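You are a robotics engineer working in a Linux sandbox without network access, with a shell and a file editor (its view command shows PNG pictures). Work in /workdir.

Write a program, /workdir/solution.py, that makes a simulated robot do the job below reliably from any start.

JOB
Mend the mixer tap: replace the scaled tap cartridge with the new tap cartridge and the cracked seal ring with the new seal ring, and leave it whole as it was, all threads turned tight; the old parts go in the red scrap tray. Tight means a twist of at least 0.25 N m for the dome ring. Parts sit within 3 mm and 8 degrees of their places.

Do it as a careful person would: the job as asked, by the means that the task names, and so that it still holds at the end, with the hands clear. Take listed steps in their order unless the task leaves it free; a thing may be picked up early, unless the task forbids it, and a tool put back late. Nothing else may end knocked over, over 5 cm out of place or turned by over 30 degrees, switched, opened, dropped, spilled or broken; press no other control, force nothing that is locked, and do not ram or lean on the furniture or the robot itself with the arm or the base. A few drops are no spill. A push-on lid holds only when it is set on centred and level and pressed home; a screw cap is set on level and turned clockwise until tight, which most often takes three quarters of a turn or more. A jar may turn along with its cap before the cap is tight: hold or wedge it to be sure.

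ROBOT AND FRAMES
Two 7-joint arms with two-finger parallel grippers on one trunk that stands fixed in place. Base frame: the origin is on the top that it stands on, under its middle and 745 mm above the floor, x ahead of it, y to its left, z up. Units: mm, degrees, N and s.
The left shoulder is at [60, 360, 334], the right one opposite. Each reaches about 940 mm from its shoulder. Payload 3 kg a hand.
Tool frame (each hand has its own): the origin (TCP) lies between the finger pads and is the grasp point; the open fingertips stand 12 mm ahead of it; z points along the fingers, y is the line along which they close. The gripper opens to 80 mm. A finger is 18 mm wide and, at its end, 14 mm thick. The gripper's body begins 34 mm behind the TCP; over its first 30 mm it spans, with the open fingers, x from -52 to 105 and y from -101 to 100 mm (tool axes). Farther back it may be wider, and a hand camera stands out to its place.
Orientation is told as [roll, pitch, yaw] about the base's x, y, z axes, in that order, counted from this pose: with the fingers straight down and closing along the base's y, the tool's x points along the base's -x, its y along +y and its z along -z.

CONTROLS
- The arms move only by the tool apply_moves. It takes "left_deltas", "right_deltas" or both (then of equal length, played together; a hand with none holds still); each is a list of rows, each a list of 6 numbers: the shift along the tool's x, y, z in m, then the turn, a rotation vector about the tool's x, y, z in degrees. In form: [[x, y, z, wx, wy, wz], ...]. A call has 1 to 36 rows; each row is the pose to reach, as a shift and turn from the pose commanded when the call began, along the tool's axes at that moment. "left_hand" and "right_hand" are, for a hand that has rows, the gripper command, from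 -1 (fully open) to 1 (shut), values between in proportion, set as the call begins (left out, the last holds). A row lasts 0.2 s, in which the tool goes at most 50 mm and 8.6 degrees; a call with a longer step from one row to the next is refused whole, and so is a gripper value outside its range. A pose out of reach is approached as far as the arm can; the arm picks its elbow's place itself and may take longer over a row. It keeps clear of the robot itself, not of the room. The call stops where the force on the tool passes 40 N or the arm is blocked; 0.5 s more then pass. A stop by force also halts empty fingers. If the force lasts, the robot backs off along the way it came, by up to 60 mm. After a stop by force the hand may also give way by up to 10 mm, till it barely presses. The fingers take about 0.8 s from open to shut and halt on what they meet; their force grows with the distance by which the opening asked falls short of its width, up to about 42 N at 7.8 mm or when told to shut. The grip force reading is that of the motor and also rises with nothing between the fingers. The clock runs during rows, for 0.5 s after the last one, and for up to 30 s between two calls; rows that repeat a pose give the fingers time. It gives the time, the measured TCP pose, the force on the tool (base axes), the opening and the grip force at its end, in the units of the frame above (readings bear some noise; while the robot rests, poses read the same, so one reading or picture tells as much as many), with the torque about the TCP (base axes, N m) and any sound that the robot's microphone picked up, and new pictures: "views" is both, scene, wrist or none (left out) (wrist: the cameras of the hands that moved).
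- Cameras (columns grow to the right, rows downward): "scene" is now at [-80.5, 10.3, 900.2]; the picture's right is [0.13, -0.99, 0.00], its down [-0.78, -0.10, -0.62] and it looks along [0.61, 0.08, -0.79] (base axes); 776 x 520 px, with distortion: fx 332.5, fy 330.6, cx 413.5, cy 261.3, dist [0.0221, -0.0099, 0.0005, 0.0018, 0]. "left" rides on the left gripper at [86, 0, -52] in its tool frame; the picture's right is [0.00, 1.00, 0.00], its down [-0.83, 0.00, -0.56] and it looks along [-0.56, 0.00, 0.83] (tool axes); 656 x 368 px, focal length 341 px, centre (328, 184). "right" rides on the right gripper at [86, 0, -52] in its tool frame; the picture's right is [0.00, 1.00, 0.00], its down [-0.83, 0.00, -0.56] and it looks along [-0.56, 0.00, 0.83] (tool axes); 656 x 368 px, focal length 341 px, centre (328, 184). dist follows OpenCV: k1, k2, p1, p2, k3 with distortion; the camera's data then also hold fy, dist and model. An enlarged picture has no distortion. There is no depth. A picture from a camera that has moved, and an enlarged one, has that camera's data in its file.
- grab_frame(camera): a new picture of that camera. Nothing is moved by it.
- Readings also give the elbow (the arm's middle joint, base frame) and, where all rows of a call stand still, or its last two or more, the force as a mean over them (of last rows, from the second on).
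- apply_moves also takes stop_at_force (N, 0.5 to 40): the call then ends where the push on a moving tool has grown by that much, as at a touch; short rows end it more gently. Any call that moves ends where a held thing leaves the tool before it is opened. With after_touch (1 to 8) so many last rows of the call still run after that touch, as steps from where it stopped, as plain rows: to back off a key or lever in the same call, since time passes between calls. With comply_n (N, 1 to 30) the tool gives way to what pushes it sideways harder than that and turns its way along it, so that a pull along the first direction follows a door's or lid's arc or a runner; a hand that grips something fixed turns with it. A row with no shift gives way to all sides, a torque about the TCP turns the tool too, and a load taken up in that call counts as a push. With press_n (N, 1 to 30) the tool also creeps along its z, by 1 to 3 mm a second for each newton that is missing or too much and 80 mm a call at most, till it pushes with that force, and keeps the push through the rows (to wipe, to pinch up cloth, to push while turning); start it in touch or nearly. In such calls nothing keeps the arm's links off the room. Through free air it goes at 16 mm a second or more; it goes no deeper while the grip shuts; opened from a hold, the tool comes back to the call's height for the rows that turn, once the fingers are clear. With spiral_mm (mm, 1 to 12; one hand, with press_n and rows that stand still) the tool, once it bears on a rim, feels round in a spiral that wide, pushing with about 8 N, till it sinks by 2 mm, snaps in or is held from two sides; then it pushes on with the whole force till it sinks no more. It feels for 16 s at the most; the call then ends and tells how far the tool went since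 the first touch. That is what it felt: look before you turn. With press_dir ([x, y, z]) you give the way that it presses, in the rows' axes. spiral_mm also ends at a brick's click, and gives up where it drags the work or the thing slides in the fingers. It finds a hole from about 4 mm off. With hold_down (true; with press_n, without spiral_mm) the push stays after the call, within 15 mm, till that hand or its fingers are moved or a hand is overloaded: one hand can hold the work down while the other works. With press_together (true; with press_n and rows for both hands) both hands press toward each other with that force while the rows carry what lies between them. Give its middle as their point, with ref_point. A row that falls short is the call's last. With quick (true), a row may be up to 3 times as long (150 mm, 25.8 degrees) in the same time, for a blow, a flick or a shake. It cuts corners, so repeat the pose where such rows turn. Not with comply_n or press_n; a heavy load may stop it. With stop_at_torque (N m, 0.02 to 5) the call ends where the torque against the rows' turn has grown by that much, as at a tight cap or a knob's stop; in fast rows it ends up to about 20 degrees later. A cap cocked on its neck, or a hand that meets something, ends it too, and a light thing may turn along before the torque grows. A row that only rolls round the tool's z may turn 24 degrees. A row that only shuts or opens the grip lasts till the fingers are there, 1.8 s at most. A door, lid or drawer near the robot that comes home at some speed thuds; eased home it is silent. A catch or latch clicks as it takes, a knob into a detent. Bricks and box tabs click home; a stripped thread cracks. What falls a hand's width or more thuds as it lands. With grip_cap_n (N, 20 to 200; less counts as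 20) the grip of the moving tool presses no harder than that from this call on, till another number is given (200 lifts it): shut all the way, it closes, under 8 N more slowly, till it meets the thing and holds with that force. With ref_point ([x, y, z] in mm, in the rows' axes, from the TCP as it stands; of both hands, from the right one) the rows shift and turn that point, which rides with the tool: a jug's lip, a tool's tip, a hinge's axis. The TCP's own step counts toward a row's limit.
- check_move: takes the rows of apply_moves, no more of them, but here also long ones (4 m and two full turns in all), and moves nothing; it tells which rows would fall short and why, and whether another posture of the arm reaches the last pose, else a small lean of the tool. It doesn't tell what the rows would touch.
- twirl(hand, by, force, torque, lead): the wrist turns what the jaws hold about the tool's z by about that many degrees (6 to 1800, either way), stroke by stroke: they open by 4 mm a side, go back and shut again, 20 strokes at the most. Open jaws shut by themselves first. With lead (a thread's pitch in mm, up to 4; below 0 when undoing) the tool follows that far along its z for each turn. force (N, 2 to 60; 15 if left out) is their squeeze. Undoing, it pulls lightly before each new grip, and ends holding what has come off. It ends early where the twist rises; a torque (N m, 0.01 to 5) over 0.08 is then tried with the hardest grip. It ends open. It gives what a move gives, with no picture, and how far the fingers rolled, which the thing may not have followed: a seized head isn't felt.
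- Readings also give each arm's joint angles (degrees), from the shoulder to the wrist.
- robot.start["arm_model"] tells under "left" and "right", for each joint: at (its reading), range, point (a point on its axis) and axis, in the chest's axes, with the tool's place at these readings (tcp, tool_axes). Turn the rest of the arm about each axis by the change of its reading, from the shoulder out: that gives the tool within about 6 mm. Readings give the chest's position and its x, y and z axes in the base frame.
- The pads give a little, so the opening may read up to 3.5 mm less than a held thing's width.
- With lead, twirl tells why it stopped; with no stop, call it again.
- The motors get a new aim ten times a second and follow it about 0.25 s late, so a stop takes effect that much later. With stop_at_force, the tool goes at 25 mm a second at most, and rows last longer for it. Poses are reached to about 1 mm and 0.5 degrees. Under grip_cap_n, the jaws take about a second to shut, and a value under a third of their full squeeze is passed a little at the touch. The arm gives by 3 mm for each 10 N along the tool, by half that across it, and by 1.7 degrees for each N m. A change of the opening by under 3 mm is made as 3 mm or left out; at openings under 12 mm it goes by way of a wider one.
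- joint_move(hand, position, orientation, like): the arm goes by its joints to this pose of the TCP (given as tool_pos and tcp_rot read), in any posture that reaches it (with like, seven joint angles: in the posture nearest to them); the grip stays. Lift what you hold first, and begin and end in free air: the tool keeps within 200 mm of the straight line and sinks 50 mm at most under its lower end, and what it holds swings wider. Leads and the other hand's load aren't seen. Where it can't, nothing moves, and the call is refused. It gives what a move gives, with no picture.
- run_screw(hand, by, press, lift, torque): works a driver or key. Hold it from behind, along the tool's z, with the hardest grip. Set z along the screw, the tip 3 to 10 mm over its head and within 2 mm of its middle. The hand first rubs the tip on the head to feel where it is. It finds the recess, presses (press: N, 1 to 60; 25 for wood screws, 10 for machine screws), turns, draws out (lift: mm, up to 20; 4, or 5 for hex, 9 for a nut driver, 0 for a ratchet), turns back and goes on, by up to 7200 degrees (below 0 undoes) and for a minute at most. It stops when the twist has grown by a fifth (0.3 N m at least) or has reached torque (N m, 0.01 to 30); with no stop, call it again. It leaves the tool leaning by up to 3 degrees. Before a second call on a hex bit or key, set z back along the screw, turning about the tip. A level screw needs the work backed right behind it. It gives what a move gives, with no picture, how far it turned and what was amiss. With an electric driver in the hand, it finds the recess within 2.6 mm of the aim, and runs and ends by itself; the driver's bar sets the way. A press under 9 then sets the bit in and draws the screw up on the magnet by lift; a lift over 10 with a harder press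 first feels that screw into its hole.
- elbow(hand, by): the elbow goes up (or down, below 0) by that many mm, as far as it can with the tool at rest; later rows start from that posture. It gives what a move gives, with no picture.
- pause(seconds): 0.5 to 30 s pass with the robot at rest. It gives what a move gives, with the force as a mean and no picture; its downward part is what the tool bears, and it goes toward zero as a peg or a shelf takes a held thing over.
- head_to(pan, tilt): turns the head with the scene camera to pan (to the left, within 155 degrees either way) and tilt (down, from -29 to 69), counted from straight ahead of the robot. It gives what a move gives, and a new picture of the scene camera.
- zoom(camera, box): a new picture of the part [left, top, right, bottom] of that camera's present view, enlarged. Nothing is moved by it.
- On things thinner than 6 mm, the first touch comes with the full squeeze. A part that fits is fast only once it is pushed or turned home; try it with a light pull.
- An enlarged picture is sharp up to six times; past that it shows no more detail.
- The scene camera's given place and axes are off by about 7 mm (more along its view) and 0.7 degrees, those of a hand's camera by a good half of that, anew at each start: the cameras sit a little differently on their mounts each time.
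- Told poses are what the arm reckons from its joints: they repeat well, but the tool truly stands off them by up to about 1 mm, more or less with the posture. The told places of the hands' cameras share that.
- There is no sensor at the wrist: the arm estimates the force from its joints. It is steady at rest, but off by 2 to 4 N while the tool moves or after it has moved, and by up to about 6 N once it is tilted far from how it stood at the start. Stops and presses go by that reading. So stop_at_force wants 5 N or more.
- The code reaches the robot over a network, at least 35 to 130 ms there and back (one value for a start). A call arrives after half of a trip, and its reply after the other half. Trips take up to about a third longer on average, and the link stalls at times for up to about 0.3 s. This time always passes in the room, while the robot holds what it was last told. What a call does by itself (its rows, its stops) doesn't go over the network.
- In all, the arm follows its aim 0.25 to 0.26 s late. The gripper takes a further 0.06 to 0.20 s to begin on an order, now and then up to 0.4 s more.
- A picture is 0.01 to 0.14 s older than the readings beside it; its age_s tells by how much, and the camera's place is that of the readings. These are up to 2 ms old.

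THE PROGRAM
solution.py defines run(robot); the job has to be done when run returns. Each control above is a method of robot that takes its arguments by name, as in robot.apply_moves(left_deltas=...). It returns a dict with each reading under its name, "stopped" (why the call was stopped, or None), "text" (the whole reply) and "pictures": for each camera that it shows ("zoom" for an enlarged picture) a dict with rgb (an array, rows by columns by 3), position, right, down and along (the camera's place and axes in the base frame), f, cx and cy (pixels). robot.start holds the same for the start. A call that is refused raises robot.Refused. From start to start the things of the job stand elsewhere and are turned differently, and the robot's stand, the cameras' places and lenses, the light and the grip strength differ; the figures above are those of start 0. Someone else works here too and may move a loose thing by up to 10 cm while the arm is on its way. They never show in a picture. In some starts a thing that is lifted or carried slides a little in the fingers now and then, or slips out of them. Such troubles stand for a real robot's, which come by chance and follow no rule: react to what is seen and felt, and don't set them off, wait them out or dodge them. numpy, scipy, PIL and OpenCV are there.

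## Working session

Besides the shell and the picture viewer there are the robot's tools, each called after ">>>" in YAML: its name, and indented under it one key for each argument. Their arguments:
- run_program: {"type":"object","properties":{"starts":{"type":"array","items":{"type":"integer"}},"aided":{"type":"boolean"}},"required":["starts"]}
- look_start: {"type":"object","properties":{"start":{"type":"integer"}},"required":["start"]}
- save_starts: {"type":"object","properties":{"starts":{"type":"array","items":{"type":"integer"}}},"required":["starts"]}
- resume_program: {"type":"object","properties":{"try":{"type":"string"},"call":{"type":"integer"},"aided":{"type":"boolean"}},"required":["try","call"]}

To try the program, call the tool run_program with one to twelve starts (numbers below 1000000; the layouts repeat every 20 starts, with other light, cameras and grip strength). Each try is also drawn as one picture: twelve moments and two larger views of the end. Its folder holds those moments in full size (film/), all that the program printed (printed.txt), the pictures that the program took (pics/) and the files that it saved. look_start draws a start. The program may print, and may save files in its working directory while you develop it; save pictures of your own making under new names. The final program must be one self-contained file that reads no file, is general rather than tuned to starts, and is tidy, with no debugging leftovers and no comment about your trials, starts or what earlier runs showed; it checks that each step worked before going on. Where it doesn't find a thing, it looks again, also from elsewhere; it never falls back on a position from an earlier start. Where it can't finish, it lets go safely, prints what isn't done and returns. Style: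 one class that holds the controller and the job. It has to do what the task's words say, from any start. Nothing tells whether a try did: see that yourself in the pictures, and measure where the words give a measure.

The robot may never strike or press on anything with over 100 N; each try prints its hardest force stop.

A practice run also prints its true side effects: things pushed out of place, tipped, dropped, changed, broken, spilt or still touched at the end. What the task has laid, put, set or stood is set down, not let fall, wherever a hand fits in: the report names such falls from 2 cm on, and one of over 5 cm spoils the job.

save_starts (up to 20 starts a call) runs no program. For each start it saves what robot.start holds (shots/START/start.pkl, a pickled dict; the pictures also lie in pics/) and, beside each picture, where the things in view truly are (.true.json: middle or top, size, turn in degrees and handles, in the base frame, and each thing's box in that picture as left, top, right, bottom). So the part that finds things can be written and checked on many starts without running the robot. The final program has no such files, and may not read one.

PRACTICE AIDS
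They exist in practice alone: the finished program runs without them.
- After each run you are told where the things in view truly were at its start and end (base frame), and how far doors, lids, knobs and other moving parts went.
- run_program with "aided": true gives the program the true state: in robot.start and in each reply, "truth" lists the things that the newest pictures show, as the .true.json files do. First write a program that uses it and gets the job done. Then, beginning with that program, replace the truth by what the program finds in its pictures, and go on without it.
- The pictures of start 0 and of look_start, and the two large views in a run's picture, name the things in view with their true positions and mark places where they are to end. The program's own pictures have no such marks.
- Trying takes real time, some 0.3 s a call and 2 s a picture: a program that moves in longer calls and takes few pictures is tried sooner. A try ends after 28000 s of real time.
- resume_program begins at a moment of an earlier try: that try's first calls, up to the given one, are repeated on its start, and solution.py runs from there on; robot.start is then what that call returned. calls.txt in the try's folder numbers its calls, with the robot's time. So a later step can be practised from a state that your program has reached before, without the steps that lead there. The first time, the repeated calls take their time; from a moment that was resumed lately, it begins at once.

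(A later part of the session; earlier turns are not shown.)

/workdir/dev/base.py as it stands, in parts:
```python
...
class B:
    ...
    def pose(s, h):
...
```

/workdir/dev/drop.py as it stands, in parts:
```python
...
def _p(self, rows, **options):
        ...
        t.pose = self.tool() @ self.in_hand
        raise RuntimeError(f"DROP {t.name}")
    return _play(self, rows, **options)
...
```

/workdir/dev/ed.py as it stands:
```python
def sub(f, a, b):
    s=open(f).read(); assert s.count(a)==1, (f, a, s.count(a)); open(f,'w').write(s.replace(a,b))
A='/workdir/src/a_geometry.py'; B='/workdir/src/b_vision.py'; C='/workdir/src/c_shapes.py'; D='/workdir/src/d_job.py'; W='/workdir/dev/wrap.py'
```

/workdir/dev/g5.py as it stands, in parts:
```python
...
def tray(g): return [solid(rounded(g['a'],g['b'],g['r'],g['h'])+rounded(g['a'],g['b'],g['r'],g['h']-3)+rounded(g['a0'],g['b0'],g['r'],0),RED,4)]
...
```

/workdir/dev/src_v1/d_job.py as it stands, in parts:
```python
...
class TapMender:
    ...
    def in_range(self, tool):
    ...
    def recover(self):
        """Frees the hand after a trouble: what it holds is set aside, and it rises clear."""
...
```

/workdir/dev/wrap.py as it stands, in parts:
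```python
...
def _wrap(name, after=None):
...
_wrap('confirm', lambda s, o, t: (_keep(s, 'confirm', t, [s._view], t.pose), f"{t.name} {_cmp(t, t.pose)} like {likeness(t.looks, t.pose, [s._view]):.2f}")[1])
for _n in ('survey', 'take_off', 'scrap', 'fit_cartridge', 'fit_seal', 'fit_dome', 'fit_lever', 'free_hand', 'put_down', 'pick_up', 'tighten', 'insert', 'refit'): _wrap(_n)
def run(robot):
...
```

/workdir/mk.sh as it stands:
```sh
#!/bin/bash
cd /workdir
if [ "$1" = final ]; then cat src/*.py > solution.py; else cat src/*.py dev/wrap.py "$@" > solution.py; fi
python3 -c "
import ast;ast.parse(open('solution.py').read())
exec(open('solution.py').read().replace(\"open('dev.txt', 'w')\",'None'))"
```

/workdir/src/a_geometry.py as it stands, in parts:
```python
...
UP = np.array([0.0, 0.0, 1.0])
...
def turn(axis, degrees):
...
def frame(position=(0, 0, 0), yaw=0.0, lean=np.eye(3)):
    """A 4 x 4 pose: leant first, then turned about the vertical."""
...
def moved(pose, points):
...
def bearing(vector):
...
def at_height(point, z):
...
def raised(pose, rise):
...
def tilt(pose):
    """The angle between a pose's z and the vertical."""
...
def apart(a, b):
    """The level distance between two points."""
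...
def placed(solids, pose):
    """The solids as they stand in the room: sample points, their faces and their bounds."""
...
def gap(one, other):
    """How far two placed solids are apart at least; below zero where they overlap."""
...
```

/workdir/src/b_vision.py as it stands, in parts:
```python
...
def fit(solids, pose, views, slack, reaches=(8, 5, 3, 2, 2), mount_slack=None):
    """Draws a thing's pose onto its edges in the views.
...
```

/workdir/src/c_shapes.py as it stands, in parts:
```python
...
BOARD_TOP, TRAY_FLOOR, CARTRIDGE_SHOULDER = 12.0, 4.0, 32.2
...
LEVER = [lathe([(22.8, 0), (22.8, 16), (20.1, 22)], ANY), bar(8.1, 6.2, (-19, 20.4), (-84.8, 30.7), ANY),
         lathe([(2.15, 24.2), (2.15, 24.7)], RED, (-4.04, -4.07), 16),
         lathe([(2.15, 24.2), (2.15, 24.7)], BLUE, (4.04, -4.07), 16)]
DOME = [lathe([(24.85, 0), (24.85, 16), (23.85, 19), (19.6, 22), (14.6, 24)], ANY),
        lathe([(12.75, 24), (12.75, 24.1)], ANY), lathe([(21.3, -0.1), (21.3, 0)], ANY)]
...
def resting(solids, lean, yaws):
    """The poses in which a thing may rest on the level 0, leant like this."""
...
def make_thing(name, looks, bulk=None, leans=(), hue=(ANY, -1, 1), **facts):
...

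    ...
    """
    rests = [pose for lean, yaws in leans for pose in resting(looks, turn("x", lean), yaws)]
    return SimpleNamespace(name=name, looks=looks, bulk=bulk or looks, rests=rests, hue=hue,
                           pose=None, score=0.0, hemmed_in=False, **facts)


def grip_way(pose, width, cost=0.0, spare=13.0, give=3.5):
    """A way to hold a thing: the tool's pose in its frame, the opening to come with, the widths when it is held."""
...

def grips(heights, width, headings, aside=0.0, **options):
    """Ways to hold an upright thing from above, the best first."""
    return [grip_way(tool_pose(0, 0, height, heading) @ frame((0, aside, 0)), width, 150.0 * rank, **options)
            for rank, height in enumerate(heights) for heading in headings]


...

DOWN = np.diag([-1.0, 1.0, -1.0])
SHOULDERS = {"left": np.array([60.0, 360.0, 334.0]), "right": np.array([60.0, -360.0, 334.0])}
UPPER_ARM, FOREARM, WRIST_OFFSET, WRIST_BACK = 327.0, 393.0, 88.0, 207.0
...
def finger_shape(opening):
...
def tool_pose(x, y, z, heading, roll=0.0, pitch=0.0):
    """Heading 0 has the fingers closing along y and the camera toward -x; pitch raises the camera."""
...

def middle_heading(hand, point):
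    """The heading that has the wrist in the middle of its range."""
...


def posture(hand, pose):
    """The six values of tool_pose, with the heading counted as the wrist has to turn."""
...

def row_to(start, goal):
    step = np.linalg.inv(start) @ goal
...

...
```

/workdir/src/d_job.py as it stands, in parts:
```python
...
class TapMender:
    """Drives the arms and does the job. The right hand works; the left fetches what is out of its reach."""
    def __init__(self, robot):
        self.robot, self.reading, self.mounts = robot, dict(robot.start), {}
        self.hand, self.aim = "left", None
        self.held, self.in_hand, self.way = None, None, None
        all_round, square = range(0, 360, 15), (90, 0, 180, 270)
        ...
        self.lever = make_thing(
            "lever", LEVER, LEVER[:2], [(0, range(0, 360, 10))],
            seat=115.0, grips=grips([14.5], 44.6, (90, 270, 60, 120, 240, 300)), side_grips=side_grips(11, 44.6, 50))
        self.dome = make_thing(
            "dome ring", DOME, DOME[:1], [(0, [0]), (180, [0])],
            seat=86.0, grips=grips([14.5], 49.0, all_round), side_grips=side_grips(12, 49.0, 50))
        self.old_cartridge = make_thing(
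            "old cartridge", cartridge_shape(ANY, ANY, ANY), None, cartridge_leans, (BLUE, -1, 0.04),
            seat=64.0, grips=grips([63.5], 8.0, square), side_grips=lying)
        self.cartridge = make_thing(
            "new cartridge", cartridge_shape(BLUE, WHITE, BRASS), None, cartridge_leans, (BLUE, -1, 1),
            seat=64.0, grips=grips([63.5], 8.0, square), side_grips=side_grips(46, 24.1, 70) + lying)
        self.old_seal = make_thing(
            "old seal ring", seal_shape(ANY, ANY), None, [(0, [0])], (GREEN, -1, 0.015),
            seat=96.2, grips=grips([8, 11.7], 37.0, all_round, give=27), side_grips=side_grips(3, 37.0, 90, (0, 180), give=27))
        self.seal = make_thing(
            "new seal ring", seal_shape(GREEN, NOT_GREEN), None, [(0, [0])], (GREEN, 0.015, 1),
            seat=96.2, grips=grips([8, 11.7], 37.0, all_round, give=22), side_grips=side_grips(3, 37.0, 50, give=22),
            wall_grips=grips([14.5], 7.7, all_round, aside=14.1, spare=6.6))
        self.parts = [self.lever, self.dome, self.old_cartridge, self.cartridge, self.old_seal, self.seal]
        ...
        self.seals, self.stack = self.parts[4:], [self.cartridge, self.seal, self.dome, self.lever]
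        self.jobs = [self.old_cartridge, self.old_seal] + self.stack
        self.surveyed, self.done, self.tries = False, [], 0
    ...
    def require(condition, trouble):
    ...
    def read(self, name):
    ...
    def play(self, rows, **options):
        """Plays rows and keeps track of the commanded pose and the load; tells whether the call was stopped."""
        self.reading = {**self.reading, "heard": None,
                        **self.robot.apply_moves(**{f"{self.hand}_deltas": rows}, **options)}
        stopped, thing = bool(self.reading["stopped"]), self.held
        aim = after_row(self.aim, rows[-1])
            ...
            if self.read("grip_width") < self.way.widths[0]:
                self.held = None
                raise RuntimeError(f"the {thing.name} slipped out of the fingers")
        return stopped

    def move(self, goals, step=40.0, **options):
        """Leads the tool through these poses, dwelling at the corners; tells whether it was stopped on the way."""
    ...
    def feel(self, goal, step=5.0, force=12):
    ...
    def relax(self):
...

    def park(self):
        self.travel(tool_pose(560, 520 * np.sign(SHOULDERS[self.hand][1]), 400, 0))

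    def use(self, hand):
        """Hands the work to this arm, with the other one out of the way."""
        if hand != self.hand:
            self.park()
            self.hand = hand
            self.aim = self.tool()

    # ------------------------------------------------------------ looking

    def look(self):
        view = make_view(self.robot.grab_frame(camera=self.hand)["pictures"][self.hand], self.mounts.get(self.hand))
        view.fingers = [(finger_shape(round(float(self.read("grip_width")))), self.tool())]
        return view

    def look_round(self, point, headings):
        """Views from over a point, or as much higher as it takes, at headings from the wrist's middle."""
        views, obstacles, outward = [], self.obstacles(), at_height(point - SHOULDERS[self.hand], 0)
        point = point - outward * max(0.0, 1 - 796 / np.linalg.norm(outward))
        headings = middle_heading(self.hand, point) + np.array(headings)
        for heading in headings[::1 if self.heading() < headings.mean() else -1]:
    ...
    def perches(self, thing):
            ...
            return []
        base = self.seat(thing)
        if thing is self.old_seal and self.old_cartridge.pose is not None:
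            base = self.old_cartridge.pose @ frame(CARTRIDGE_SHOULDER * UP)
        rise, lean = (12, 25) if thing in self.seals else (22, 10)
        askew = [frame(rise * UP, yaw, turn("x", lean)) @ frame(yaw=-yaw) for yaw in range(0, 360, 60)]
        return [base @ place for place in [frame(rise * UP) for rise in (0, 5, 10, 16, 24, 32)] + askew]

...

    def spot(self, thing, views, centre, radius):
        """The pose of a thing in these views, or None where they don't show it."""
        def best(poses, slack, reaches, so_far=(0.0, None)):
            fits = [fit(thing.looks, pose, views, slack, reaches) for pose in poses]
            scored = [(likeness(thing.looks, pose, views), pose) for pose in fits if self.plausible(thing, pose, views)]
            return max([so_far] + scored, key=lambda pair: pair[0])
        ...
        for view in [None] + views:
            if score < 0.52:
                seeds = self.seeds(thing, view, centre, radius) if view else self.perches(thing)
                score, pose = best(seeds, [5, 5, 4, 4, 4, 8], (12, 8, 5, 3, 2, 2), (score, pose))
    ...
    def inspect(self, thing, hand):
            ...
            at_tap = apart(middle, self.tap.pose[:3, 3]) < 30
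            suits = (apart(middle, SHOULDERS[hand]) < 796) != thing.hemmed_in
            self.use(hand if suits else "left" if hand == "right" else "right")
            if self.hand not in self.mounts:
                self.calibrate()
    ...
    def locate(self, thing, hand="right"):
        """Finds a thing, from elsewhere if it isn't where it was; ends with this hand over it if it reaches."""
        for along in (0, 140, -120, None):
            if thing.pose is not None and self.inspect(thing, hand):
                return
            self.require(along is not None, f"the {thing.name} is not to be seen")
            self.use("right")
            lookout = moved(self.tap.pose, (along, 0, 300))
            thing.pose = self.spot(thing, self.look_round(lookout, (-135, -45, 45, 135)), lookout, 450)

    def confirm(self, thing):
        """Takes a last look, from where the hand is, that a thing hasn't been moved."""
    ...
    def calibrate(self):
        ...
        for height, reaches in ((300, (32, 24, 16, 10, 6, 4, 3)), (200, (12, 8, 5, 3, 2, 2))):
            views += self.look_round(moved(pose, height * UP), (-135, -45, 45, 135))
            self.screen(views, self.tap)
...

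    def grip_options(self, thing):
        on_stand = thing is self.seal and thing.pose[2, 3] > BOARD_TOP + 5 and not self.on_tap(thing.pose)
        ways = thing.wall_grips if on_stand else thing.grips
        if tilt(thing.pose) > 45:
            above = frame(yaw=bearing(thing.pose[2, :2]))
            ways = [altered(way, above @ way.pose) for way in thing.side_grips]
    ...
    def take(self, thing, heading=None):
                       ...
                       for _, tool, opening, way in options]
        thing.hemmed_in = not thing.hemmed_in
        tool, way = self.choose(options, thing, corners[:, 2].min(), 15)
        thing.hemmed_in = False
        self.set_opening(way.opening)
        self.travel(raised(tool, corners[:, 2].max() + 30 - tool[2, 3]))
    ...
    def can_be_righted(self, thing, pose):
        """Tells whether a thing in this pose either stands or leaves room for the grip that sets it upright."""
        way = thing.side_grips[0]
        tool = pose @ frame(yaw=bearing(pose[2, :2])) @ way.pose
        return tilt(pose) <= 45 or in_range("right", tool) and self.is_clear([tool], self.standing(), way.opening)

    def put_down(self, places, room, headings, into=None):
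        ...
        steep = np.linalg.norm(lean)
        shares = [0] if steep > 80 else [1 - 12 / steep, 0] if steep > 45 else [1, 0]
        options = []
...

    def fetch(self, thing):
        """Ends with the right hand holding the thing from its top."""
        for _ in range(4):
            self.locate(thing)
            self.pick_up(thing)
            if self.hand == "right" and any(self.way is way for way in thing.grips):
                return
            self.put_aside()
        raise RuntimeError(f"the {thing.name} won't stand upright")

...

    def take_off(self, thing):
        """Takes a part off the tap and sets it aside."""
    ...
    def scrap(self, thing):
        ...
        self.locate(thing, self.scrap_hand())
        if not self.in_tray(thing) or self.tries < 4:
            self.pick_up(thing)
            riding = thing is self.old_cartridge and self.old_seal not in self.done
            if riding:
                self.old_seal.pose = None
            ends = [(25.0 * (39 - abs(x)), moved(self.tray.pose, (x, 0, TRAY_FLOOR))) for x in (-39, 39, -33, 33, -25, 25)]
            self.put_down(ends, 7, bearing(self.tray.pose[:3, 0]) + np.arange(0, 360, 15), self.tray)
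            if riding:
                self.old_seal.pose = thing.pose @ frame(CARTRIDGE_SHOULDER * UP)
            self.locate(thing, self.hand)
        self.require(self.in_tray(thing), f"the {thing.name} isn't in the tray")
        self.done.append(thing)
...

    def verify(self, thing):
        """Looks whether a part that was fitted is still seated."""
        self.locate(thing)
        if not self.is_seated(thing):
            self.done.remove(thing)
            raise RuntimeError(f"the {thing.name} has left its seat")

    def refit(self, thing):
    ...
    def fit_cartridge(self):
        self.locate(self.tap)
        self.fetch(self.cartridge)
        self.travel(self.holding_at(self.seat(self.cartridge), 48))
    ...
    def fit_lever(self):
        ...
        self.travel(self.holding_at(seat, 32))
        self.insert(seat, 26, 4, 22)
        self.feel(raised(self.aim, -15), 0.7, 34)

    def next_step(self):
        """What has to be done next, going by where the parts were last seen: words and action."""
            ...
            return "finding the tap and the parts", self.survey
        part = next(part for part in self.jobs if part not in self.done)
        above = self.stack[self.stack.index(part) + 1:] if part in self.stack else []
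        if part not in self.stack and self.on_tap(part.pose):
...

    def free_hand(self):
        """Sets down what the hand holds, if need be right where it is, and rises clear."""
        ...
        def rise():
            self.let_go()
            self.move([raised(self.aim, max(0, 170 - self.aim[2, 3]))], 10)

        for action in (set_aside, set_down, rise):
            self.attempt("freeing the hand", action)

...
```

```bash
cd /workdir; cp -r src dev/src_bak1; cd dev; python3 - <<'E'
from ed import *
# ---- shapes
sub(C, '''                           pose=None, score=0.0, hemmed_in=False, **facts)''', '''                           pose=None, score=0.0, lost=False, hemmed_in=0, **{**spare_grips, **facts})''')
sub(C, '''    rests = [pose for lean, yaws in leans for pose in resting(looks, turn("x", lean), yaws)]
''', '''    rests = [pose for lean, yaws in leans for pose in resting(looks, turn("x", lean), yaws)]
    spare_grips = dict(makeshift_grips=[], side_grips=[], under_grips=[])
''')
sub(C, '''def grips(heights, width, headings, aside=0.0, **options):
    """Ways to hold an upright thing from above, the best first."""
    return [grip_way(tool_pose(0, 0, height, heading) @ frame((0, aside, 0)), width, 150.0 * rank, **options)
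            for rank, height in enumerate(heights) for heading in headings]
''', '''def grips(points, width, headings, aside=0.0, cost=0.0, **options):
    """Ways to hold an upright thing from above, at these points (y, z), the best first."""
    return [grip_way(tool_pose(0, *point, heading) @ frame((0, aside, 0)), width, cost + 150.0 * rank, **options)
            for rank, point in enumerate(points) for heading in headings]


def under_grips(height, width, headings):
    """Ways to hold a thing that lies upside down."""
    return [grip_way(tool_pose(0, 0, height, heading, 0, 180), width) for heading in headings]
''')
sub(C, '''def middle_heading(hand, point):''', '''def other_hand(hand):
    return "left" if hand == "right" else "right"


def middle_heading(hand, point):''')
sub(C, '''def row_to(start, goal):''', '''def meeting_pose(hand):
    """Where a hand points at the other one, to hand something over."""
    point = np.array([560.0, -120.0, 300.0])
    swing = frame(point, 0, turn("x", 90 if hand == "right" else -90))
    return swing @ tool_pose(0, 0, 0, middle_heading(hand, point))


def row_to(start, goal):''')
# ---- job
sub(D, '''            "lever", LEVER, LEVER[:2], [(0, range(0, 360, 10))],
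            seat=115.0, grips=grips([14.5], 44.6, (90, 270, 60, 120, 240, 300)), side_grips=side_grips(11, 44.6, 50))''',
'''            "lever", LEVER, LEVER[:2], [(0, range(0, 360, 10)), (184, range(0, 360, 10))],
            seat=115.0, grips=grips([(0, 14.5)], 44.6, (90, 270, 60, 120, 240, 300)),
            under_grips=under_grips(8, 44.6, (60, 120, 240, 300)),
            makeshift_grips=(grips([(0, 14.5)], 44.6, (47, 133, 227, 313), cost=2000)
                             + grips([(-45, 21), (-60, 23), (-75, 25)], 16.2, (90, 270), cost=2200)))''')
sub(D, '''            "dome ring", DOME, DOME[:1], [(0, [0]), (180, [0])],
            seat=86.0, grips=grips([14.5], 49.0, all_round), side_grips=side_grips(12, 49.0, 50))''',
'''            "dome ring", DOME, DOME[:1], [(0, [0]), (180, [0]), (90, all_round)],
            seat=86.0, grips=grips([(0, 14.5)], 49.0, all_round), under_grips=under_grips(9, 49.0, all_round),
            side_grips=side_grips(10, 49.0, 66) + side_grips(10, 49.0, 90, (0, 180), 2000))''')
sub(D, '''seat=64.0, grips=grips([63.5], 8.0, square), side_grips=lying)''', '''seat=64.0, grips=grips([(0, 63.5)], 8.0, square), side_grips=lying)''')
sub(D, '''seat=64.0, grips=grips([63.5], 8.0, square), side_grips=side_grips(46''', '''seat=64.0, grips=grips([(0, 63.5)], 8.0, square), side_grips=side_grips(46''')
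sub(D, '''            seat=96.2, grips=grips([8, 11.7], 37.0, all_round, give=27), side_grips=side_grips(3, 37.0, 90, (0, 180), give=27))''',
'''            seat=96.2, grips=grips([(0, 8), (0, 11.7)], 37.0, all_round, give=27),
            side_grips=side_grips(3, 37.0, 90, (0, 180), give=27))''')
sub(D, '''            seat=96.2, grips=grips([8, 11.7], 37.0, all_round, give=22), side_grips=side_grips(3, 37.0, 50, give=22),
            wall_grips=grips([14.5], 7.7, all_round, aside=14.1, spare=6.6))''',
'''            seat=96.2, grips=grips([(0, 8), (0, 11.7)], 37.0, all_round, give=22),
            side_grips=side_grips(3, 37.0, 70, give=22),
            wall_grips=grips([(0, 14.5)], 7.7, all_round, aside=14.1, spare=6.6))''')
sub(D, '''        self.jobs = [self.old_cartridge, self.old_seal] + self.stack''', '''        self.jobs = [self.old_seal, self.old_cartridge] + self.stack''')
sub(D, '''                self.held = None
                raise RuntimeError(f"the {thing.name} slipped out of the fingers")
        return stopped
''', '''                self.lose(thing)
        return stopped

    def lose(self, thing):
        """Notes that the held part has fallen, and may have knocked those below it."""
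        self.held = None
        for part in [thing] + self.neighbours(thing):
            part.lost = True
        raise RuntimeError(f"the {thing.name} slipped out of the fingers")
''')
sub(D, '''    def park(self):
        self.travel(tool_pose(560, 520 * np.sign(SHOULDERS[self.hand][1]), 400, 0))

    def use(self, hand):
        """Hands the work to this arm, with the other one out of the way."""
        if hand != self.hand:
            self.park()
            self.hand = hand
            self.aim = self.tool()
''', '''    def park(self):
        """Takes the arm out of the way, by its joints if the elbow has wandered aside."""
        place = [560.0, 520.0 if self.hand == "left" else -520.0, 400.0]
        if abs(self.read("joint angles")[2]) > 70:
            self.move([raised(self.aim, place[2] - self.aim[2, 3])])
            self.reading.update(self.robot.joint_move(hand=self.hand, position=place, orientation=[0, 0, 0],
                                                      like=[0, 0, 0, 115, 0, 70, 0]))
            self.aim = self.tool()
        self.travel(tool_pose(*place, 0))

    def switch(self, hand, way=None, in_hand=None):
        self.hand, self.way, self.in_hand = hand, way, in_hand
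        self.aim = self.tool()

    def use(self, hand):
        """Hands the work to this arm, with the other one out of the way."""
        if hand != self.hand:
            self.park()
            self.switch(hand)
''')
sub(D, '''        """Views from over a point, or as much higher as it takes, at headings from the wrist's middle."""
        views, obstacles, outward = [], self.obstacles(), at_height(point - SHOULDERS[self.hand], 0)
        point = point - outward * max(0.0, 1 - 796 / np.linalg.norm(outward))
''', '''        """Views from as near a point as the arm turns freely at, at headings from the wrist's middle."""
        views, obstacles, outward = [], self.obstacles(), at_height(point - SHOULDERS[self.hand], 0)
        span = np.linalg.norm(outward)
        point = point + outward * (np.clip(span, 300 + 0.7 * point[2], 796) / span - 1)
''')
sub(D, '''        base = self.seat(thing)
        if thing is self.old_seal and self.old_cartridge.pose is not None:
            base = self.old_cartridge.pose @ frame(CARTRIDGE_SHOULDER * UP)
''', '''        bases = [self.seat(thing)]
        if thing is self.old_seal and self.old_cartridge.pose is not None:
            bases.append(self.old_cartridge.pose @ frame(CARTRIDGE_SHOULDER * UP))
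''')
sub(D, '''        return [base @ place for place in [frame(rise * UP) for rise in (0, 5, 10, 16, 24, 32)] + askew]''',
 '''        return [base @ place for base in bases for place in [frame(z * UP) for z in (0, 5, 10, 16, 24, 32)] + askew]''')
sub(D, '''    def spot(self, thing, views, centre, radius):
        """The pose of a thing in these views, or None where they don't show it."""
        def best(poses, slack, reaches, so_far=(0.0, None)):
            fits = [fit(thing.looks, pose, views, slack, reaches) for pose in poses]
''', '''    def spot(self, thing, views, centre, radius, ruled_out=()):
        """The pose of a thing in these views, or None where they don't show it."""
        def best(poses, slack, reaches, so_far=(0.0, None)):
            fits = [fit(thing.looks, pose, views, slack, reaches) for pose in poses]
            fits = [pose for pose in fits if all(apart(pose[:3, 3], point) > 10 for point in ruled_out)]
''')
sub(D, '''            if score < 0.52:
''', '''            if score < (0.62 if thing.lost else 0.52):
''')
sub(D, '''            suits = (apart(middle, SHOULDERS[hand]) < 796) != thing.hemmed_in
            self.use(hand if suits else "left" if hand == "right" else "right")
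''', '''            suits = (apart(middle, SHOULDERS[hand]) < 796) != (thing.hemmed_in % 2)
            self.use(hand if suits else other_hand(hand))
''')
sub(D, '''        for along in (0, 140, -120, None):
            if thing.pose is not None and self.inspect(thing, hand):
                return
            self.require(along is not None, f"the {thing.name} is not to be seen")
            self.use("right")
            lookout = moved(self.tap.pose, (along, 0, 300))
            thing.pose = self.spot(thing, self.look_round(lookout, (-135, -45, 45, 135)), lookout, 450)
''', '''        lookouts = [moved(self.tap.pose, (along, 0, 300)) for along in (0, 140, -120)]
        if thing.pose is not None:
            lookouts.insert(0, at_height(thing.pose[:3, 3], 240))
            if not thing.lost and self.inspect(thing, hand):
                return
        thing.lost, finds, ruled_out = True, [], []
        for lookout in lookouts:
            self.use("right")
            thing.pose = self.spot(thing, self.look_round(lookout, ALL_SIDES), lookout, 450, ruled_out)
            if thing.pose is not None:
                ruled_out.append(thing.pose[:3, 3])
                if self.inspect(thing, hand):
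                    finds.append((thing.score, thing.pose))
                    if thing.score > 0.47:
                        break
        thing.score, thing.pose = max(finds, key=lambda find: find[0], default=(0.0, None))
        self.require(finds, f"the {thing.name} is not to be seen")
        thing.lost = False
''')
sub(D, '''self.look_round(moved(pose, height * UP), (-135, -45, 45, 135))''', '''self.look_round(moved(pose, height * UP), ALL_SIDES)''')
sub(C, '''DOWN = np.diag([-1.0, 1.0, -1.0])
''', '''DOWN, ALL_SIDES = np.diag([-1.0, 1.0, -1.0]), (-135, -45, 45, 135)
''')
sub(D, '''    def grip_options(self, thing):
        on_stand = thing is self.seal and thing.pose[2, 3] > BOARD_TOP + 5 and not self.on_tap(thing.pose)
        ways = thing.wall_grips if on_stand else thing.grips
        if tilt(thing.pose) > 45:
''', '''    def is_riding(self):
        """Tells whether the old seal ring sits on the old cartridge's neck."""
        if self.old_seal.pose is None or self.old_cartridge.pose is None:
            return False
        x, y, z = moved(np.linalg.inv(self.old_cartridge.pose), self.old_seal.pose[:3, 3])
        return np.hypot(x, y) < 12 and 25 < z < 70

    def neighbours(self, thing):
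        """The loose parts that lie close to a thing, the nearest first."""
        loose = [(apart(part.pose[:3, 3], thing.pose[:3, 3]), part) for part in self.parts
                 if part is not thing and part.pose is not None and not self.on_tap(part.pose)]
        return [part for span, part in sorted(loose, key=lambda pair: pair[0]) if span < 90]

    def grip_options(self, thing):
        on_stand = thing is self.seal and thing.pose[2, 3] > BOARD_TOP + 5 and not self.on_tap(thing.pose)
        ways = thing.wall_grips if on_stand else thing.grips + thing.makeshift_grips
        if tilt(thing.pose) > 135:
            ways = thing.under_grips
        elif tilt(thing.pose) > 45:
''')
sub(D, '''        thing.hemmed_in = not thing.hemmed_in
        tool, way = self.choose(options, thing, corners[:, 2].min(), 15)
        thing.hemmed_in = False
''', '''        thing.hemmed_in += 1
        tool, way = self.choose(options, thing, corners[:, 2].min(), 15)
        thing.hemmed_in = 0
''')
sub(D, '''        """Tells whether a thing in this pose either stands or leaves room for the grip that sets it upright."""
        way = thing.side_grips[0]
        tool = pose @ frame(yaw=bearing(pose[2, :2])) @ way.pose
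        return tilt(pose) <= 45 or in_range("right", tool) and self.is_clear([tool], self.standing(), way.opening)
''', '''        """Tells whether a thing in this pose, if it lies on its side, leaves room for the grip that rights it."""
        if not 45 < tilt(pose) < 135:
            return True
        way = thing.side_grips[0]
        tool = pose @ frame(yaw=bearing(pose[2, :2])) @ way.pose
        return in_range("right", tool) and self.is_clear([tool], self.standing(), way.opening) and self.reaches(tool)
''')
sub(D, '''[1 - 12 / steep, 0] if steep > 45''', '''[1 - 12 / steep, 1 - 25 / steep, 0] if steep > 45''')
sub(D, '''    def fetch(self, thing):
        """Ends with the right hand holding the thing from its top."""
        for _ in range(4):
            self.locate(thing)
            self.pick_up(thing)
            if self.hand == "right" and any(self.way is way for way in thing.grips):
                return
            self.put_aside()
''', '''    def take_over(self, thing, giver):
        """Grips a part by its top, clear of the other hand, which holds it from below with its tool at giver."""
        fingers, middle = list(placed(finger_shape(45), giver)), middle_heading(self.hand, giver[:3, 3])

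        def cost(way):
            tool = thing.pose @ way.pose
            room = min(gap(mine, other) for mine in placed(finger_shape(45), tool) for other in fingers)
            return abs(posture(self.hand, tool)[3] - middle) - 40 * room

        way = min(thing.grips, key=cost)
        tool = thing.pose @ way.pose
        self.set_opening(70)
        self.travel(tool @ frame(-120 * UP))
        self.require(not self.move([tool], 5, stop_at_force=12), "the hands got in each other's way")
        self.grip(thing, way)
        self.in_hand = np.linalg.inv(way.pose)

    def turn_over(self):
        """Hands a part that is held from below to the other hand; where that fails, the first one keeps it."""
        thing = self.held
        self.travel(meeting_pose(self.hand))
        self.check_grip()
        giver, keeper = self.tool(), (self.hand, self.way, self.in_hand)
        thing.pose, self.held = giver @ self.in_hand, None
        self.switch(other_hand(self.hand))
        if self.attempt(f"turning the {thing.name} over", lambda: self.take_over(thing, giver)):
            taker = self.hand, self.way, self.in_hand
            self.switch(*keeper)
            keeper = taker
        self.set_opening(70)
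        self.move([self.aim @ frame(-120 * UP)], 10)
        self.park()
        self.switch(*keeper)
        self.held = thing

    def fetch(self, thing):
        """Ends with the right hand holding the thing from its top."""
        for _ in range(5):
            self.locate(thing)
            self.pick_up(thing)
            if self.hand == "right" and any(self.way is way for way in thing.grips):
                return
            if any(self.way is way for way in thing.under_grips):
                self.turn_over()
            self.put_aside()
''')
sub(D, '''        if not self.in_tray(thing) or self.tries < 4:
            self.pick_up(thing)
            riding = thing is self.old_cartridge and self.old_seal not in self.done
            if riding:
                self.old_seal.pose = None
''', '''        riding = self.is_riding()
        set_down = riding and thing is self.old_seal
        if not (self.in_tray(thing) and (set_down or self.tries >= 5)):
            self.pick_up(thing)
            if riding and thing is self.old_cartridge:
                self.old_seal.pose, self.old_seal.lost = None, True
''')
sub(D, '''            if riding:
                self.old_seal.pose = thing.pose @ frame(CARTRIDGE_SHOULDER * UP)
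            self.locate(thing, self.hand)
''', '''            self.locate(thing, self.hand)
''')
sub(D, '''    def take_off(self, thing):''', '''    def recover(self, thing):
        """Finds a part that has fallen or, for the old seal ring, has been carried along."""
        if thing is self.old_seal and thing.pose is None:
            thing.pose, thing.lost = self.old_cartridge.pose @ frame(CARTRIDGE_SHOULDER * UP), False
        self.locate(thing, self.hand if thing is self.old_seal else "right")

    def make_room(self, thing):
        """Sets aside the nearest part, as neither hand gets at the thing."""
        thing.hemmed_in = 0
        for other in self.neighbours(thing)[:1]:
            self.locate(other)
            self.pick_up(other)
            self.done = [part for part in self.done if part is not other]
            self.put_aside()
            self.locate(other)

    def take_off(self, thing):''')
sub(D, '''        part = next(part for part in self.jobs if part not in self.done)
''', '''        for part in self.parts:
            if part.lost:
                return f"finding the {part.name}", lambda: self.recover(part)
            if part.hemmed_in > 1:
                return f"making room at the {part.name}", lambda: self.make_room(part)
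        part = next(part for part in self.jobs if part not in self.done)
        if self.is_riding() and self.old_cartridge not in self.done:
            part = self.old_cartridge
''')
sub(D, '''            self.move([raised(self.aim, max(0, 170 - self.aim[2, 3]))], 10)
''', '''            self.move([raised(self.aim, max(0, 170 - self.aim[2, 3]))], 10)
            if abs(self.read("joint angles")[2]) > 70:
                self.park()
''')
sub(W, "'refit'): _wrap(_n)", "'refit', 'recover', 'make_room', 'turn_over', 'take_over'): _wrap(_n)")
sub('/workdir/dev/drop.py', '''        raise RuntimeError(f"DROP {t.name}")''', '''        self.lose(t)''')
E
grep -n "in self.done\|in self.stack\|in self.seals\|in without\|in nested\|\.remove(\|\.index(" ../src/d_job.py | head -40
```

```text
134:        return [shape for thing in self.things if thing.pose is not None and thing not in without
262:        rise, lean = (12, 25) if thing in self.seals else (22, 10)
270:        main, others = next(placed(thing.bulk, pose)), self.obstacles(*(nested if thing in nested else [thing]))
486:        if thing in self.seals and 14 < width < 33:
529:        if thing not in self.seals:
685:            self.done = [part for part in self.done if part is not other]
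723:            self.done.remove(thing)
731:            (self.fit_cartridge, self.fit_seal, self.fit_dome, self.fit_lever)[self.stack.index(thing)]()
793:        part = next(part for part in self.jobs if part not in self.done)
794:        if self.is_riding() and self.old_cartridge not in self.done:
796:        above = self.stack[self.stack.index(part) + 1:] if part in self.stack else []
797:        if part not in self.stack and self.on_tap(part.pose):
802:        if part in self.stack:
845:        left = [("fitting the " if part in self.stack else "scrapping the ") + part.name
846:                for part in self.jobs if part not in self.done]
```

```bash
cd /workdir; for f in runs/04[2-48]_start*/dev.txt; do awk '/# fit_lever/{f=1} f' $f | grep -E "stop_at_force': (22|34)|spot.*lever" | tail -3 | sed -E 's/^ +[0-9]+ t[0-9.]+ r //; s/d\[[^]]*\] //; s/\[[-0-9.]+, [-0-9.]+, [-0-9.]+\] F/F/; s/T .* g [0-9.]+//; s/STOP stopped in/S/' | cut -c1-110 | tr '\n' '|' | sed -E "s/\{'stop_at_force': //g; s/row ([0-9]+)[^|]*/r\1/g; s/spot \[.*\] lever: p//" | cut -c1-260; echo; done; grep -h HEARD runs/04[2-48]_start*/dev.txt | grep -o 'HEARD [a-z]*' | sort | uniq -c
```

```text
n13 22} -> [501.8, 21.4, 131.8] F [1.2, -1.7, 10.0]   |n22 34} -> [501.1, 21.6, 127.8] F [2.2, 1.2, -5.6]  HEARD snap S r22|   [501.2, 21.5, 115.2] yaw 44.5 tilt 0.0 | err [-1.0, 0.2, 0.2] true yaw 45.0 tilt 0 like|

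n13 22} -> [501.7, 20.1, 129.8] F [-0.2, -1.4, 6.0]   |n22 34} -> [501.6, 20.5, 127.4] F [0.1, 0.1, -0.5]  HEARD snap S r22|   [501.4, 20.3, 114.9] yaw 46.9 tilt 0.0 | err [0.2, 0.1, -0.1] true yaw 46.0 tilt 0 like|

n13 22} -> [430.4, 21.7, 130.7] F [-3.5, -4.5, 9.3]   |n22 34} -> [430.2, 21.7, 127.3] F [-1.2, -1.9, 2.9]  HEARD snap S r22|   [430.0, 22.0, 115.3] yaw 43.9 tilt 0.0 | err [-0.4, 0.5, 0.3] true yaw 44.0 tilt 0 like|

n13 22} -> [502.2, 21.9, 130.7] F [-2.6, -1.8, 7.2]   |n22 34} -> [502.1, 21.7, 129.3] F [-0.2, -0.7, 0.5]  HEARD snap S r21|   [502.3, 21.7, 115.3] yaw 44.9 tilt 0.0 | err [0.3, -0.4, 0.3] true yaw 45.0 tilt 0 like|

n13 22} -> [431.9, 22.0, 130.7] F [-1.2, -1.9, 3.8]   |n22 34} -> [431.7, 22.1, 127.8] F [-0.6, -1.8, 0.2]  HEARD snap S r22|   [432.7, 21.8, 115.1] yaw 43.7 tilt 0.0 | err [0.2, 0.2, 0.1] true yaw 44.0 tilt 0 like |


n13 22} -> [431.6, 22.0, 130.4] F [-1.2, -1.9, 7.9]   |n22 34} -> [431.5, 22.2, 129.3] F [-1.4, 0.3, 0.8]  HEARD snap S r18|   [432.0, 22.0, 114.6] yaw 43.3 tilt 0.0 | err [0.4, 0.3, -0.4] true yaw 43.0 tilt 0 like|

n13 22} -> [499.7, 22.1, 130.8] F [1.7, -1.9, 5.7]   |n22 34} -> [500.1, 22.3, 129.5] F [-0.5, -0.1, 1.0]  HEARD snap S r22|   [499.2, 22.7, 114.4] yaw 48.0 tilt 0.0 | err [-1.5, 1.9, -0.6] true yaw 47.0 tilt 0 lik|

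n13 22} -> [431.5, 20.4, 132.1] F [-1.2, -1.4, 5.6]   |n22 34} -> [431.3, 20.4, 130.1] F [-0.5, 0.7, 1.8]  HEARD snap S r20|   [431.1, 20.4, 115.2] yaw 44.4 tilt 0.0 | err [-0.1, -0.9, 0.2] true yaw 44.0 tilt 0 lik|

n13 22} -> [431.6, 22.7, 130.3] F [-1.3, -1.4, 4.2]   |n22 34} -> [431.1, 22.3, 128.9] F [0.0, 0.0, -0.1]  HEARD snap S r21|   [432.0, 22.2, 115.2] yaw 43.8 tilt 0.0 | err [0.5, 0.7, 0.2] true yaw 44.0 tilt 0 like |

n13 22} -> [396.0, 56.7, 130.9] F [0.0, -1.9, 8.7]   |n22 34} -> [395.8, 56.3, 129.6] F [0.7, -0.7, 0.0]  HEARD snap S r20|   [395.6, 55.9, 115.0] yaw 42.7 tilt 0.0 | err [-0.3, -0.0, -0.0] true yaw 43.0 tilt 0 li|

n13 22} -> [430.4, 22.3, 131.0] F [-2.3, -1.3, 4.9]   |n22 34} -> [430.1, 22.1, 129.8] F [-0.6, -2.7, -0.5]  HEARD snap S r21|   [430.5, 22.2, 115.2] yaw 43.4 tilt 0.0 | err [-0.1, 0.5, 0.2] true yaw 44.0 tilt 0 like|

n13 22} -> [395.8, -15.0, 130.6] F [-1.9, 2.0, 5.1]   |n22 34} -> [395.7, -14.7, 129.4] F [-1.4, 0.1, 1.5]  HEARD snap S r21|   [395.0, -14.9, 114.8] yaw 44.8 tilt 0.0 | err [-0.0, -1.1, -0.2] true yaw 45.0 tilt 0 l|

n13 22} -> [432.1, 91.3, 130.2] F [-0.2, -3.6, 6.4]   |n22 34} -> [431.8, 91.4, 127.6] F [0.3, -1.2, 0.7]  HEARD snap S r22|   [431.9, 91.1, 115.0] yaw 44.3 tilt 0.0 | err [-0.3, -0.3, -0.0] true yaw 44.0 tilt 0 li|

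n13 22} -> [501.4, 21.3, 130.3] F [-1.6, -0.6, 7.9]   |n22 34} -> [501.0, 21.9, 127.4] F [-0.2, 0.7, 1.0]  HEARD snap S r22|   [501.6, 21.7, 115.4] yaw 46.9 tilt 0.0 | err [-0.6, 0.4, 0.4] true yaw 47.0 tilt 0 like|

n13 22} -> [502.8, 20.3, 130.5] F [3.9, -2.2, 7.1]   |n22 34} -> [502.8, 20.5, 128.5] F [1.2, -1.9, 1.7]  HEARD snap S r22|   [502.4, 20.3, 115.1] yaw 46.6 tilt 0.0 | err [1.1, -0.1, 0.1] true yaw 46.0 tilt 0 like|

n13 22} -> [429.6, 20.7, 130.6] F [0.8, 0.5, 9.7]   |n22 34} -> [430.1, 20.8, 127.3] F [-0.5, 0.5, 2.0]  HEARD snap S r22|   [429.4, 20.5, 115.1] yaw 43.9 tilt 0.0 | err [-1.0, -1.0, 0.1] true yaw 44.0 tilt 0 lik|

n13 22} -> [432.8, 19.6, 131.1] F [-1.4, -0.5, 8.3]   |n22 34} -> [432.5, 19.5, 127.6] F [2.9, 0.9, -0.5]  HEARD snap S r22|   [431.9, 20.0, 115.1] yaw 43.0 tilt 0.0 | err [0.1, -0.8, 0.1] true yaw 43.0 tilt 0 like|

n13 22} -> [432.5, 20.4, 130.9] F [-2.2, -4.7, 7.4]   |n22 34} -> [432.8, 20.2, 129.5] F [-1.8, -3.4, 1.0]  HEARD snap S r19|   [432.8, 20.6, 115.2] yaw 44.3 tilt 0.0 | err [1.6, -0.7, 0.2] true yaw 44.0 tilt 0 like|

n13 22} -> [396.2, 56.4, 130.3] F [-1.7, -1.7, 5.0]   |n22 34} -> [395.6, 56.2, 128.9] F [-0.7, -0.9, 0.4]  HEARD snap S r22|   [395.3, 55.8, 114.7] yaw 44.8 tilt 0.0 | err [-0.7, -0.3, -0.3] true yaw 45.0 tilt 0 li|

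n13 22} -> [432.4, 20.4, 131.2] F [-0.4, 0.1, 6.6]  J [15, 18, 30, 131, -14, 34, -79] E 611 |n22 34} -> [432.1, 20.5, 127.8] F [-9.2, -10.3, 35.1]  J [15, 19, 30, 131, -15, 34, -79] E 6|   [432.3, 20.6, 115.0] yaw 44.0 tilt 0.0 | err [-0.0, 0.1, -0.0] true yaw

     21 HEARD pop
     20 HEARD snap
      2 HEARD thud
```

```bash
cd /workdir; grep -h '!!' runs/04[1-58]_start*/dev.txt | grep -E 'take_off|scrap:|refit:|survey' | sed -E 's/^ +!! \w+: //' | sort | uniq -c; grep -B3 -m1 'has moved' runs/04[1-8]_start*/dev.txt | grep -v 'picture' | cut -c1-210 | head -50
```

```text
      2 the dome ring slipped out of the fingers
      1 the fingers met something at the old cartridge
      1 the lever slipped out of the fingers
      3 the new cartridge slipped out of the fingers
      6 the new cartridge won't stand upright
      4 the new seal ring doesn't go to its seat
      3 the old cartridge slipped out of the fingers
      1 the old seal ring has moved
      5 there is no room for the hand at the new cartridge
runs/045_start10/dev.txt-    78 t399.4 r n1 d[0.0, 0.0, 0.0, 0.0, 0.0, 0.0] {'right_hand': -0.25} -> [607.5, 147.4, 99.5] [0.0, 0.2, 147.8] F [0.0, -1.3, -1.5] T -0.03 w 49.9 g 0.0  
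runs/045_start10/dev.txt-    79 t403.2 r n16 d[-0.0, -0.4, 46.8, 0.1, -0.1, -77.0]  -> [608.1, 147.6, 54.0] [0.0, 0.0, -135.0] F [-0.8, -1.0, -0.5] T -0.19 w 49.9 g 0.1  
runs/045_start10/dev.txt:  !! confirm: the old seal ring has moved
--
runs/046_start23/dev.txt-    339 t561.2 r n1 d[0.0, 0.0, 0.0, 0.0, 0.0, 0.0] {'right_hand': -0.55} -> [296.1, -72.1, 149.9] [0.1, 0.1, 65.7] F [0.7, -0.5, -0.8] T -0.15 w 61.6 g 0.1  
runs/046_start23/dev.txt-    340 t565.1 r n16 d[-0.0, -0.1, 84.2, 0.1, -0.0, -69.4]  -> [296.5, -72.7, 65.9] [0.1, 0.1, 134.9] F [0.1, 1.9, 0.4] T -0.12 w 61.6 g 0.0  
runs/046_start23/dev.txt:  !! confirm: the dome ring has moved
--
runs/046_start25/dev.txt-  choose [0.2s] [702.6, 117.3, 29.9, 224.6, 0.0, 0.0]
runs/046_start25/dev.txt-    195 t337.1 r n4 d[6.0, 0.0, -31.4, -0.1, -0.0, 0.5]  -> [702.5, 117.6, 104.4] [-0.2, 0.0, -135.4] F [-1.2, 1.7, -0.4] T -0.18 w 17.0 g 45.0  
runs/046_start25/dev.txt:  !! confirm: the scrap tray has moved
```

```bash
cd /workdir/dev; python3 - <<'E'
from ed import *
s=open(D).read()
a=s.index('        lookouts = [moved(self.tap.pose, (along, 0, 300))'); b=s.index('    def confirm(self')
s=s[:a]+'''        expected, finds, ruled_out = thing.pose, [], []
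        lookouts = [] if expected is None else [None, at_height(expected[:3, 3], 240)]
        for lookout in lookouts + [moved(self.tap.pose, (along, 0, 300)) for along in (0, 140, -120)]:
            if lookout is not None:
                thing.lost = True
                self.use("right")
                thing.pose = self.spot(thing, self.look_round(lookout, ALL_SIDES), lookout, 450, ruled_out)
            if thing.pose is not None:
                ruled_out.append(thing.pose[:3, 3])
                if self.inspect(thing, hand):
                    finds.append((thing.score, thing.pose))
                    if thing.score > 0.47 or not thing.lost and np.linalg.norm((thing.pose - expected)[:3, 3]) < 4:
                        break
        thing.score, thing.pose = max(finds, key=lambda find: find[0], default=(0.0, None))
        self.require(finds, f"the {thing.name} is not to be seen")
        thing.lost = False

'''+s[b:]
a=s.index('    def next_step(self'); b=s.index('    def free_hand(self')
s=s[:a]+'''    def check_tray(self):
        """Looks whether the old parts still lie in the tray."""
        self.locate(self.tray, self.scrap_hand())
        for part in (self.old_cartridge, self.old_seal):
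            self.locate(part, self.hand)
            self.hold_to(part, self.in_tray(part), f"the {part.name} has left the tray")
        self.done.append(self.tray)

    def job(self, thing):
        """Words and action for one of the jobs."""
        if thing is self.tray:
            return "checking the scrap tray", self.check_tray
        if thing in self.stack:
            return f"fitting the {thing.name}", lambda: self.refit(thing)
        return f"scrapping the {thing.name}", lambda: self.scrap(thing)

    def next_step(self):
        """What has to be done next, going by where the parts were last seen: words and action."""
        if not self.surveyed:
            return "finding the tap and the parts", self.survey
        for part in self.parts:
            if part.lost:
                return f"finding the {part.name}", lambda: self.recover(part)
            if part.hemmed_in > 1:
                return f"making room at the {part.name}", lambda: self.make_room(part)
        thing = next(thing for thing in self.jobs if thing not in self.done)
        if self.is_riding() and self.old_cartridge not in self.done:
            thing = self.old_cartridge
        above = self.stack[self.stack.index(thing) + 1:] if thing in self.stack else []
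        if thing not in self.stack and self.on_tap(thing.pose):
            above = self.stack
        for part in above[::-1]:
            if self.on_tap(part.pose):
                return f"taking the {part.name} off", lambda: self.take_off(part)
        return self.job(thing)

'''+s[b:]
open(D,'w').write(s)
sub(D,'''all(apart(pose[:3, 3], point) > 10 for point in ruled_out)''','''all(np.linalg.norm(pose[:3, 3] - point) > 10 for point in ruled_out)''')
sub(D,'''[self.old_seal, self.old_cartridge] + self.stack
''','''[self.old_seal, self.old_cartridge] + self.stack + [self.tray]
''')
sub(D,'''        left = [("fitting the " if part in self.stack else "scrapping the ") + part.name
                for part in self.jobs if part not in self.done]
''','''        left = [self.job(thing)[0] for thing in self.jobs if thing not in self.done]
''')
sub(D,'''    def verify(self, thing):
        """Looks whether a part that was fitted is still seated."""
        self.locate(thing)
        if not self.is_seated(thing):
            self.done.remove(thing)
            raise RuntimeError(f"the {thing.name} has left its seat")
''','''    def undo(self, thing):
        self.done = [other for other in self.done if other is not thing]

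    def hold_to(self, thing, condition, trouble):
        """Reopens a finished job where its result doesn't hold."""
        if not condition:
            self.undo(thing)
            raise RuntimeError(trouble)

    def verify(self, thing):
        """Looks whether a part that was fitted is still seated."""
        self.locate(thing)
        self.hold_to(thing, self.is_seated(thing), f"the {thing.name} has left its seat")
''')
sub(D,'''            self.done = [part for part in self.done if part is not other]
''','''            self.undo(other)
''')
sub(D,'''            self.pick_up(thing)
            self.put_aside()
            self.locate(thing)
        self.require(not self.on_tap''','''            self.undo(thing)
            self.pick_up(thing)
            self.put_aside()
            self.locate(thing)
        self.require(not self.on_tap''')
sub(D,'''        self.locate(self.tap)
''','''        self.inspect(self.tap, "right")
''')
sub(D,'''        self.insert(seat, 26, 4, 22)
        self.feel(raised(self.aim, -15), 0.7, 34)
''','''        self.sounds = ""
        self.insert(seat, 26, 4, 22)
        for step, force in ((0.7, 34), (2, 40), (4, 40)):
            if "snap" not in self.sounds:
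                self.relax()
                self.feel(raised(self.aim, -10 - 8 * step), step, force)
''')
sub(D,'''        self.reading = {**self.reading, "heard": None,
                        **self.robot.apply_moves(**{f"{self.hand}_deltas": rows}, **options)}
''','''        reply = self.robot.apply_moves(**{f"{self.hand}_deltas": rows}, **options)
        self.reading.update(reply)
        self.sounds += str(reply.get("heard") or "")
''')
sub(D,'''        self.hand, self.aim = "left", None
''','''        self.hand, self.aim, self.sounds = "left", None, ""
''')
E
cd ..; grep -n "heard" src/*.py; sed -n '/def fit_lever/,/def check_tray/p' src/d_job.py
```

```text
src/d_job.py:77:        self.sounds += str(reply.get("heard") or "")
    def fit_lever(self):
        thing = self.lever
        if not self.on_tap(thing.pose):
            self.locate(self.cartridge)
        self.fetch(thing)
        seat = frame(at_height(moved(self.cartridge.pose, 60 * UP), thing.seat), bearing(self.cartridge.pose[:3, 0]))
        self.travel(self.holding_at(seat, 32))
        self.sounds = ""
        self.insert(seat, 26, 4, 22)
        for step, force in ((0.7, 34), (2, 40), (4, 40)):
            if "snap" not in self.sounds:
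                self.relax()
                self.feel(raised(self.aim, -10 - 8 * step), step, force)

    def check_tray(self):
```

```bash
cd /workdir; cat > dev/h2.py <<'E'

def _run(self):
    self.survey()
    t = getattr(self, _WHAT)
    t.pose = None
    self.attempt('test', lambda: self.fetch(t))
    self.free_hand()
    self.attempt('test', lambda: self.locate(t))
TapMender.run = _run
E
echo "_WHAT='lever'" > dev/opt.py; ./mk.sh dev/h2.py dev/opt.py; sed -n 30,34p runs/046_start20/calls.txt | cut -c1-150; grep -n "DROP dome" -A4 runs/046_start25/dev.txt | cut -c1-100
```

```text
30 56.5 s apply_moves
31 57.7 s apply_moves
32 58.5 s apply_moves
33 59.4 s apply_moves
34 61.8 s apply_moves
489:# DROP dome ring at [417.8, -16.4, 175.8]
490-    347 t588.8 r n3 d[46.2, -31.3, 0.0, -0.0, 0.0, -21.5] {'right_hand': -0.5} -> [468.9, 6.3, 1
491:  !! fit_dome: DROP dome ring
492:  !! refit: DROP dome ring
493-# free_hand (call 347 t588.8)
494-    348 t590.1 r n1 d[0.0, 0.0, 0.0, 0.0, 0.0, 0.0] {'right_hand': -0.55} -> [468.4, 6.5, 189.2]
495-    349 t590.9 r n1 d[0.0, 0.0, 0.0, 0.0, -0.0, 0.0]  -> [468.4, 6.6, 189.2] [0.2, 0.0, -168.6] 
496-# refit dome ring (call 349 t590.9)
```

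>>> resume_program:
  try: "046_start20"
  call: 33
  aided: true

```text
start 20: the program ran to its end; ended at 226 s after 78 calls; force stops 0; side effects: none; picture: runs/050_start20/film.png
truly, at the start (base frame, mm): tap cartridge middle [479.0, 140.0, 46.0], turned -72.0 degrees; seal ring middle [612.0, 202.0, 23.0], turned 45.0 degrees; dome ring middle [502.0, 21.0, 98.0], turned 45.0 degrees; tap lever middle [525.0, -2.0, 131.0], turned 45.0 degrees; red scrap tray top [674.0, 90.0, 16.0], turned 45.0 degrees; tap body middle [521.0, 2.0, 54.0], turned 45.0 degrees; mixer tap board middle [513.0, 11.0, 11.0], turned 45.0 degrees; mixer tap leaflet middle [270.0, 176.0, 133.0], turned 44.0 degrees; scrap tray middle [674.0, 90.0, 25.0], turned 45.0 degrees
truly, at the end (base frame, mm): tap cartridge middle [479.0, 140.0, 46.0], turned -71.0 degrees; seal ring middle [612.0, 202.0, 23.0], turned 45.0 degrees; dome ring middle [502.0, 21.0, 98.0], turned 45.0 degrees; tap lever middle [444.0, -133.0, 28.0], turned -136.0 degrees; scaled tap cartridge middle [503.0, 20.0, 98.0], turned 45.0 degrees; red scrap tray top [674.0, 90.0, 16.0], turned 45.0 degrees; tap body middle [521.0, 2.0, 54.0], turned 45.0 degrees; mixer tap board middle [513.0, 11.0, 11.0], turned 45.0 degrees; scrap tray middle [674.0, 90.0, 25.0], turned 45.0 degrees; mixer tap leaflet middle [270.0, 176.0, 133.0], turned 44.0 degrees; blue pyjama top middle [421.0, 582.0, 39.0], its own corners (two of the hem, then the upper outer ends) [[609.0, 566.0, 2.0], [404.0, 769.0, 2.0], [387.0, 647.0, 47.0], [481.0, 546.0, 47.0]], the middle of its top edge [491.0, 654.0, 47.0], 43% lying open
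```

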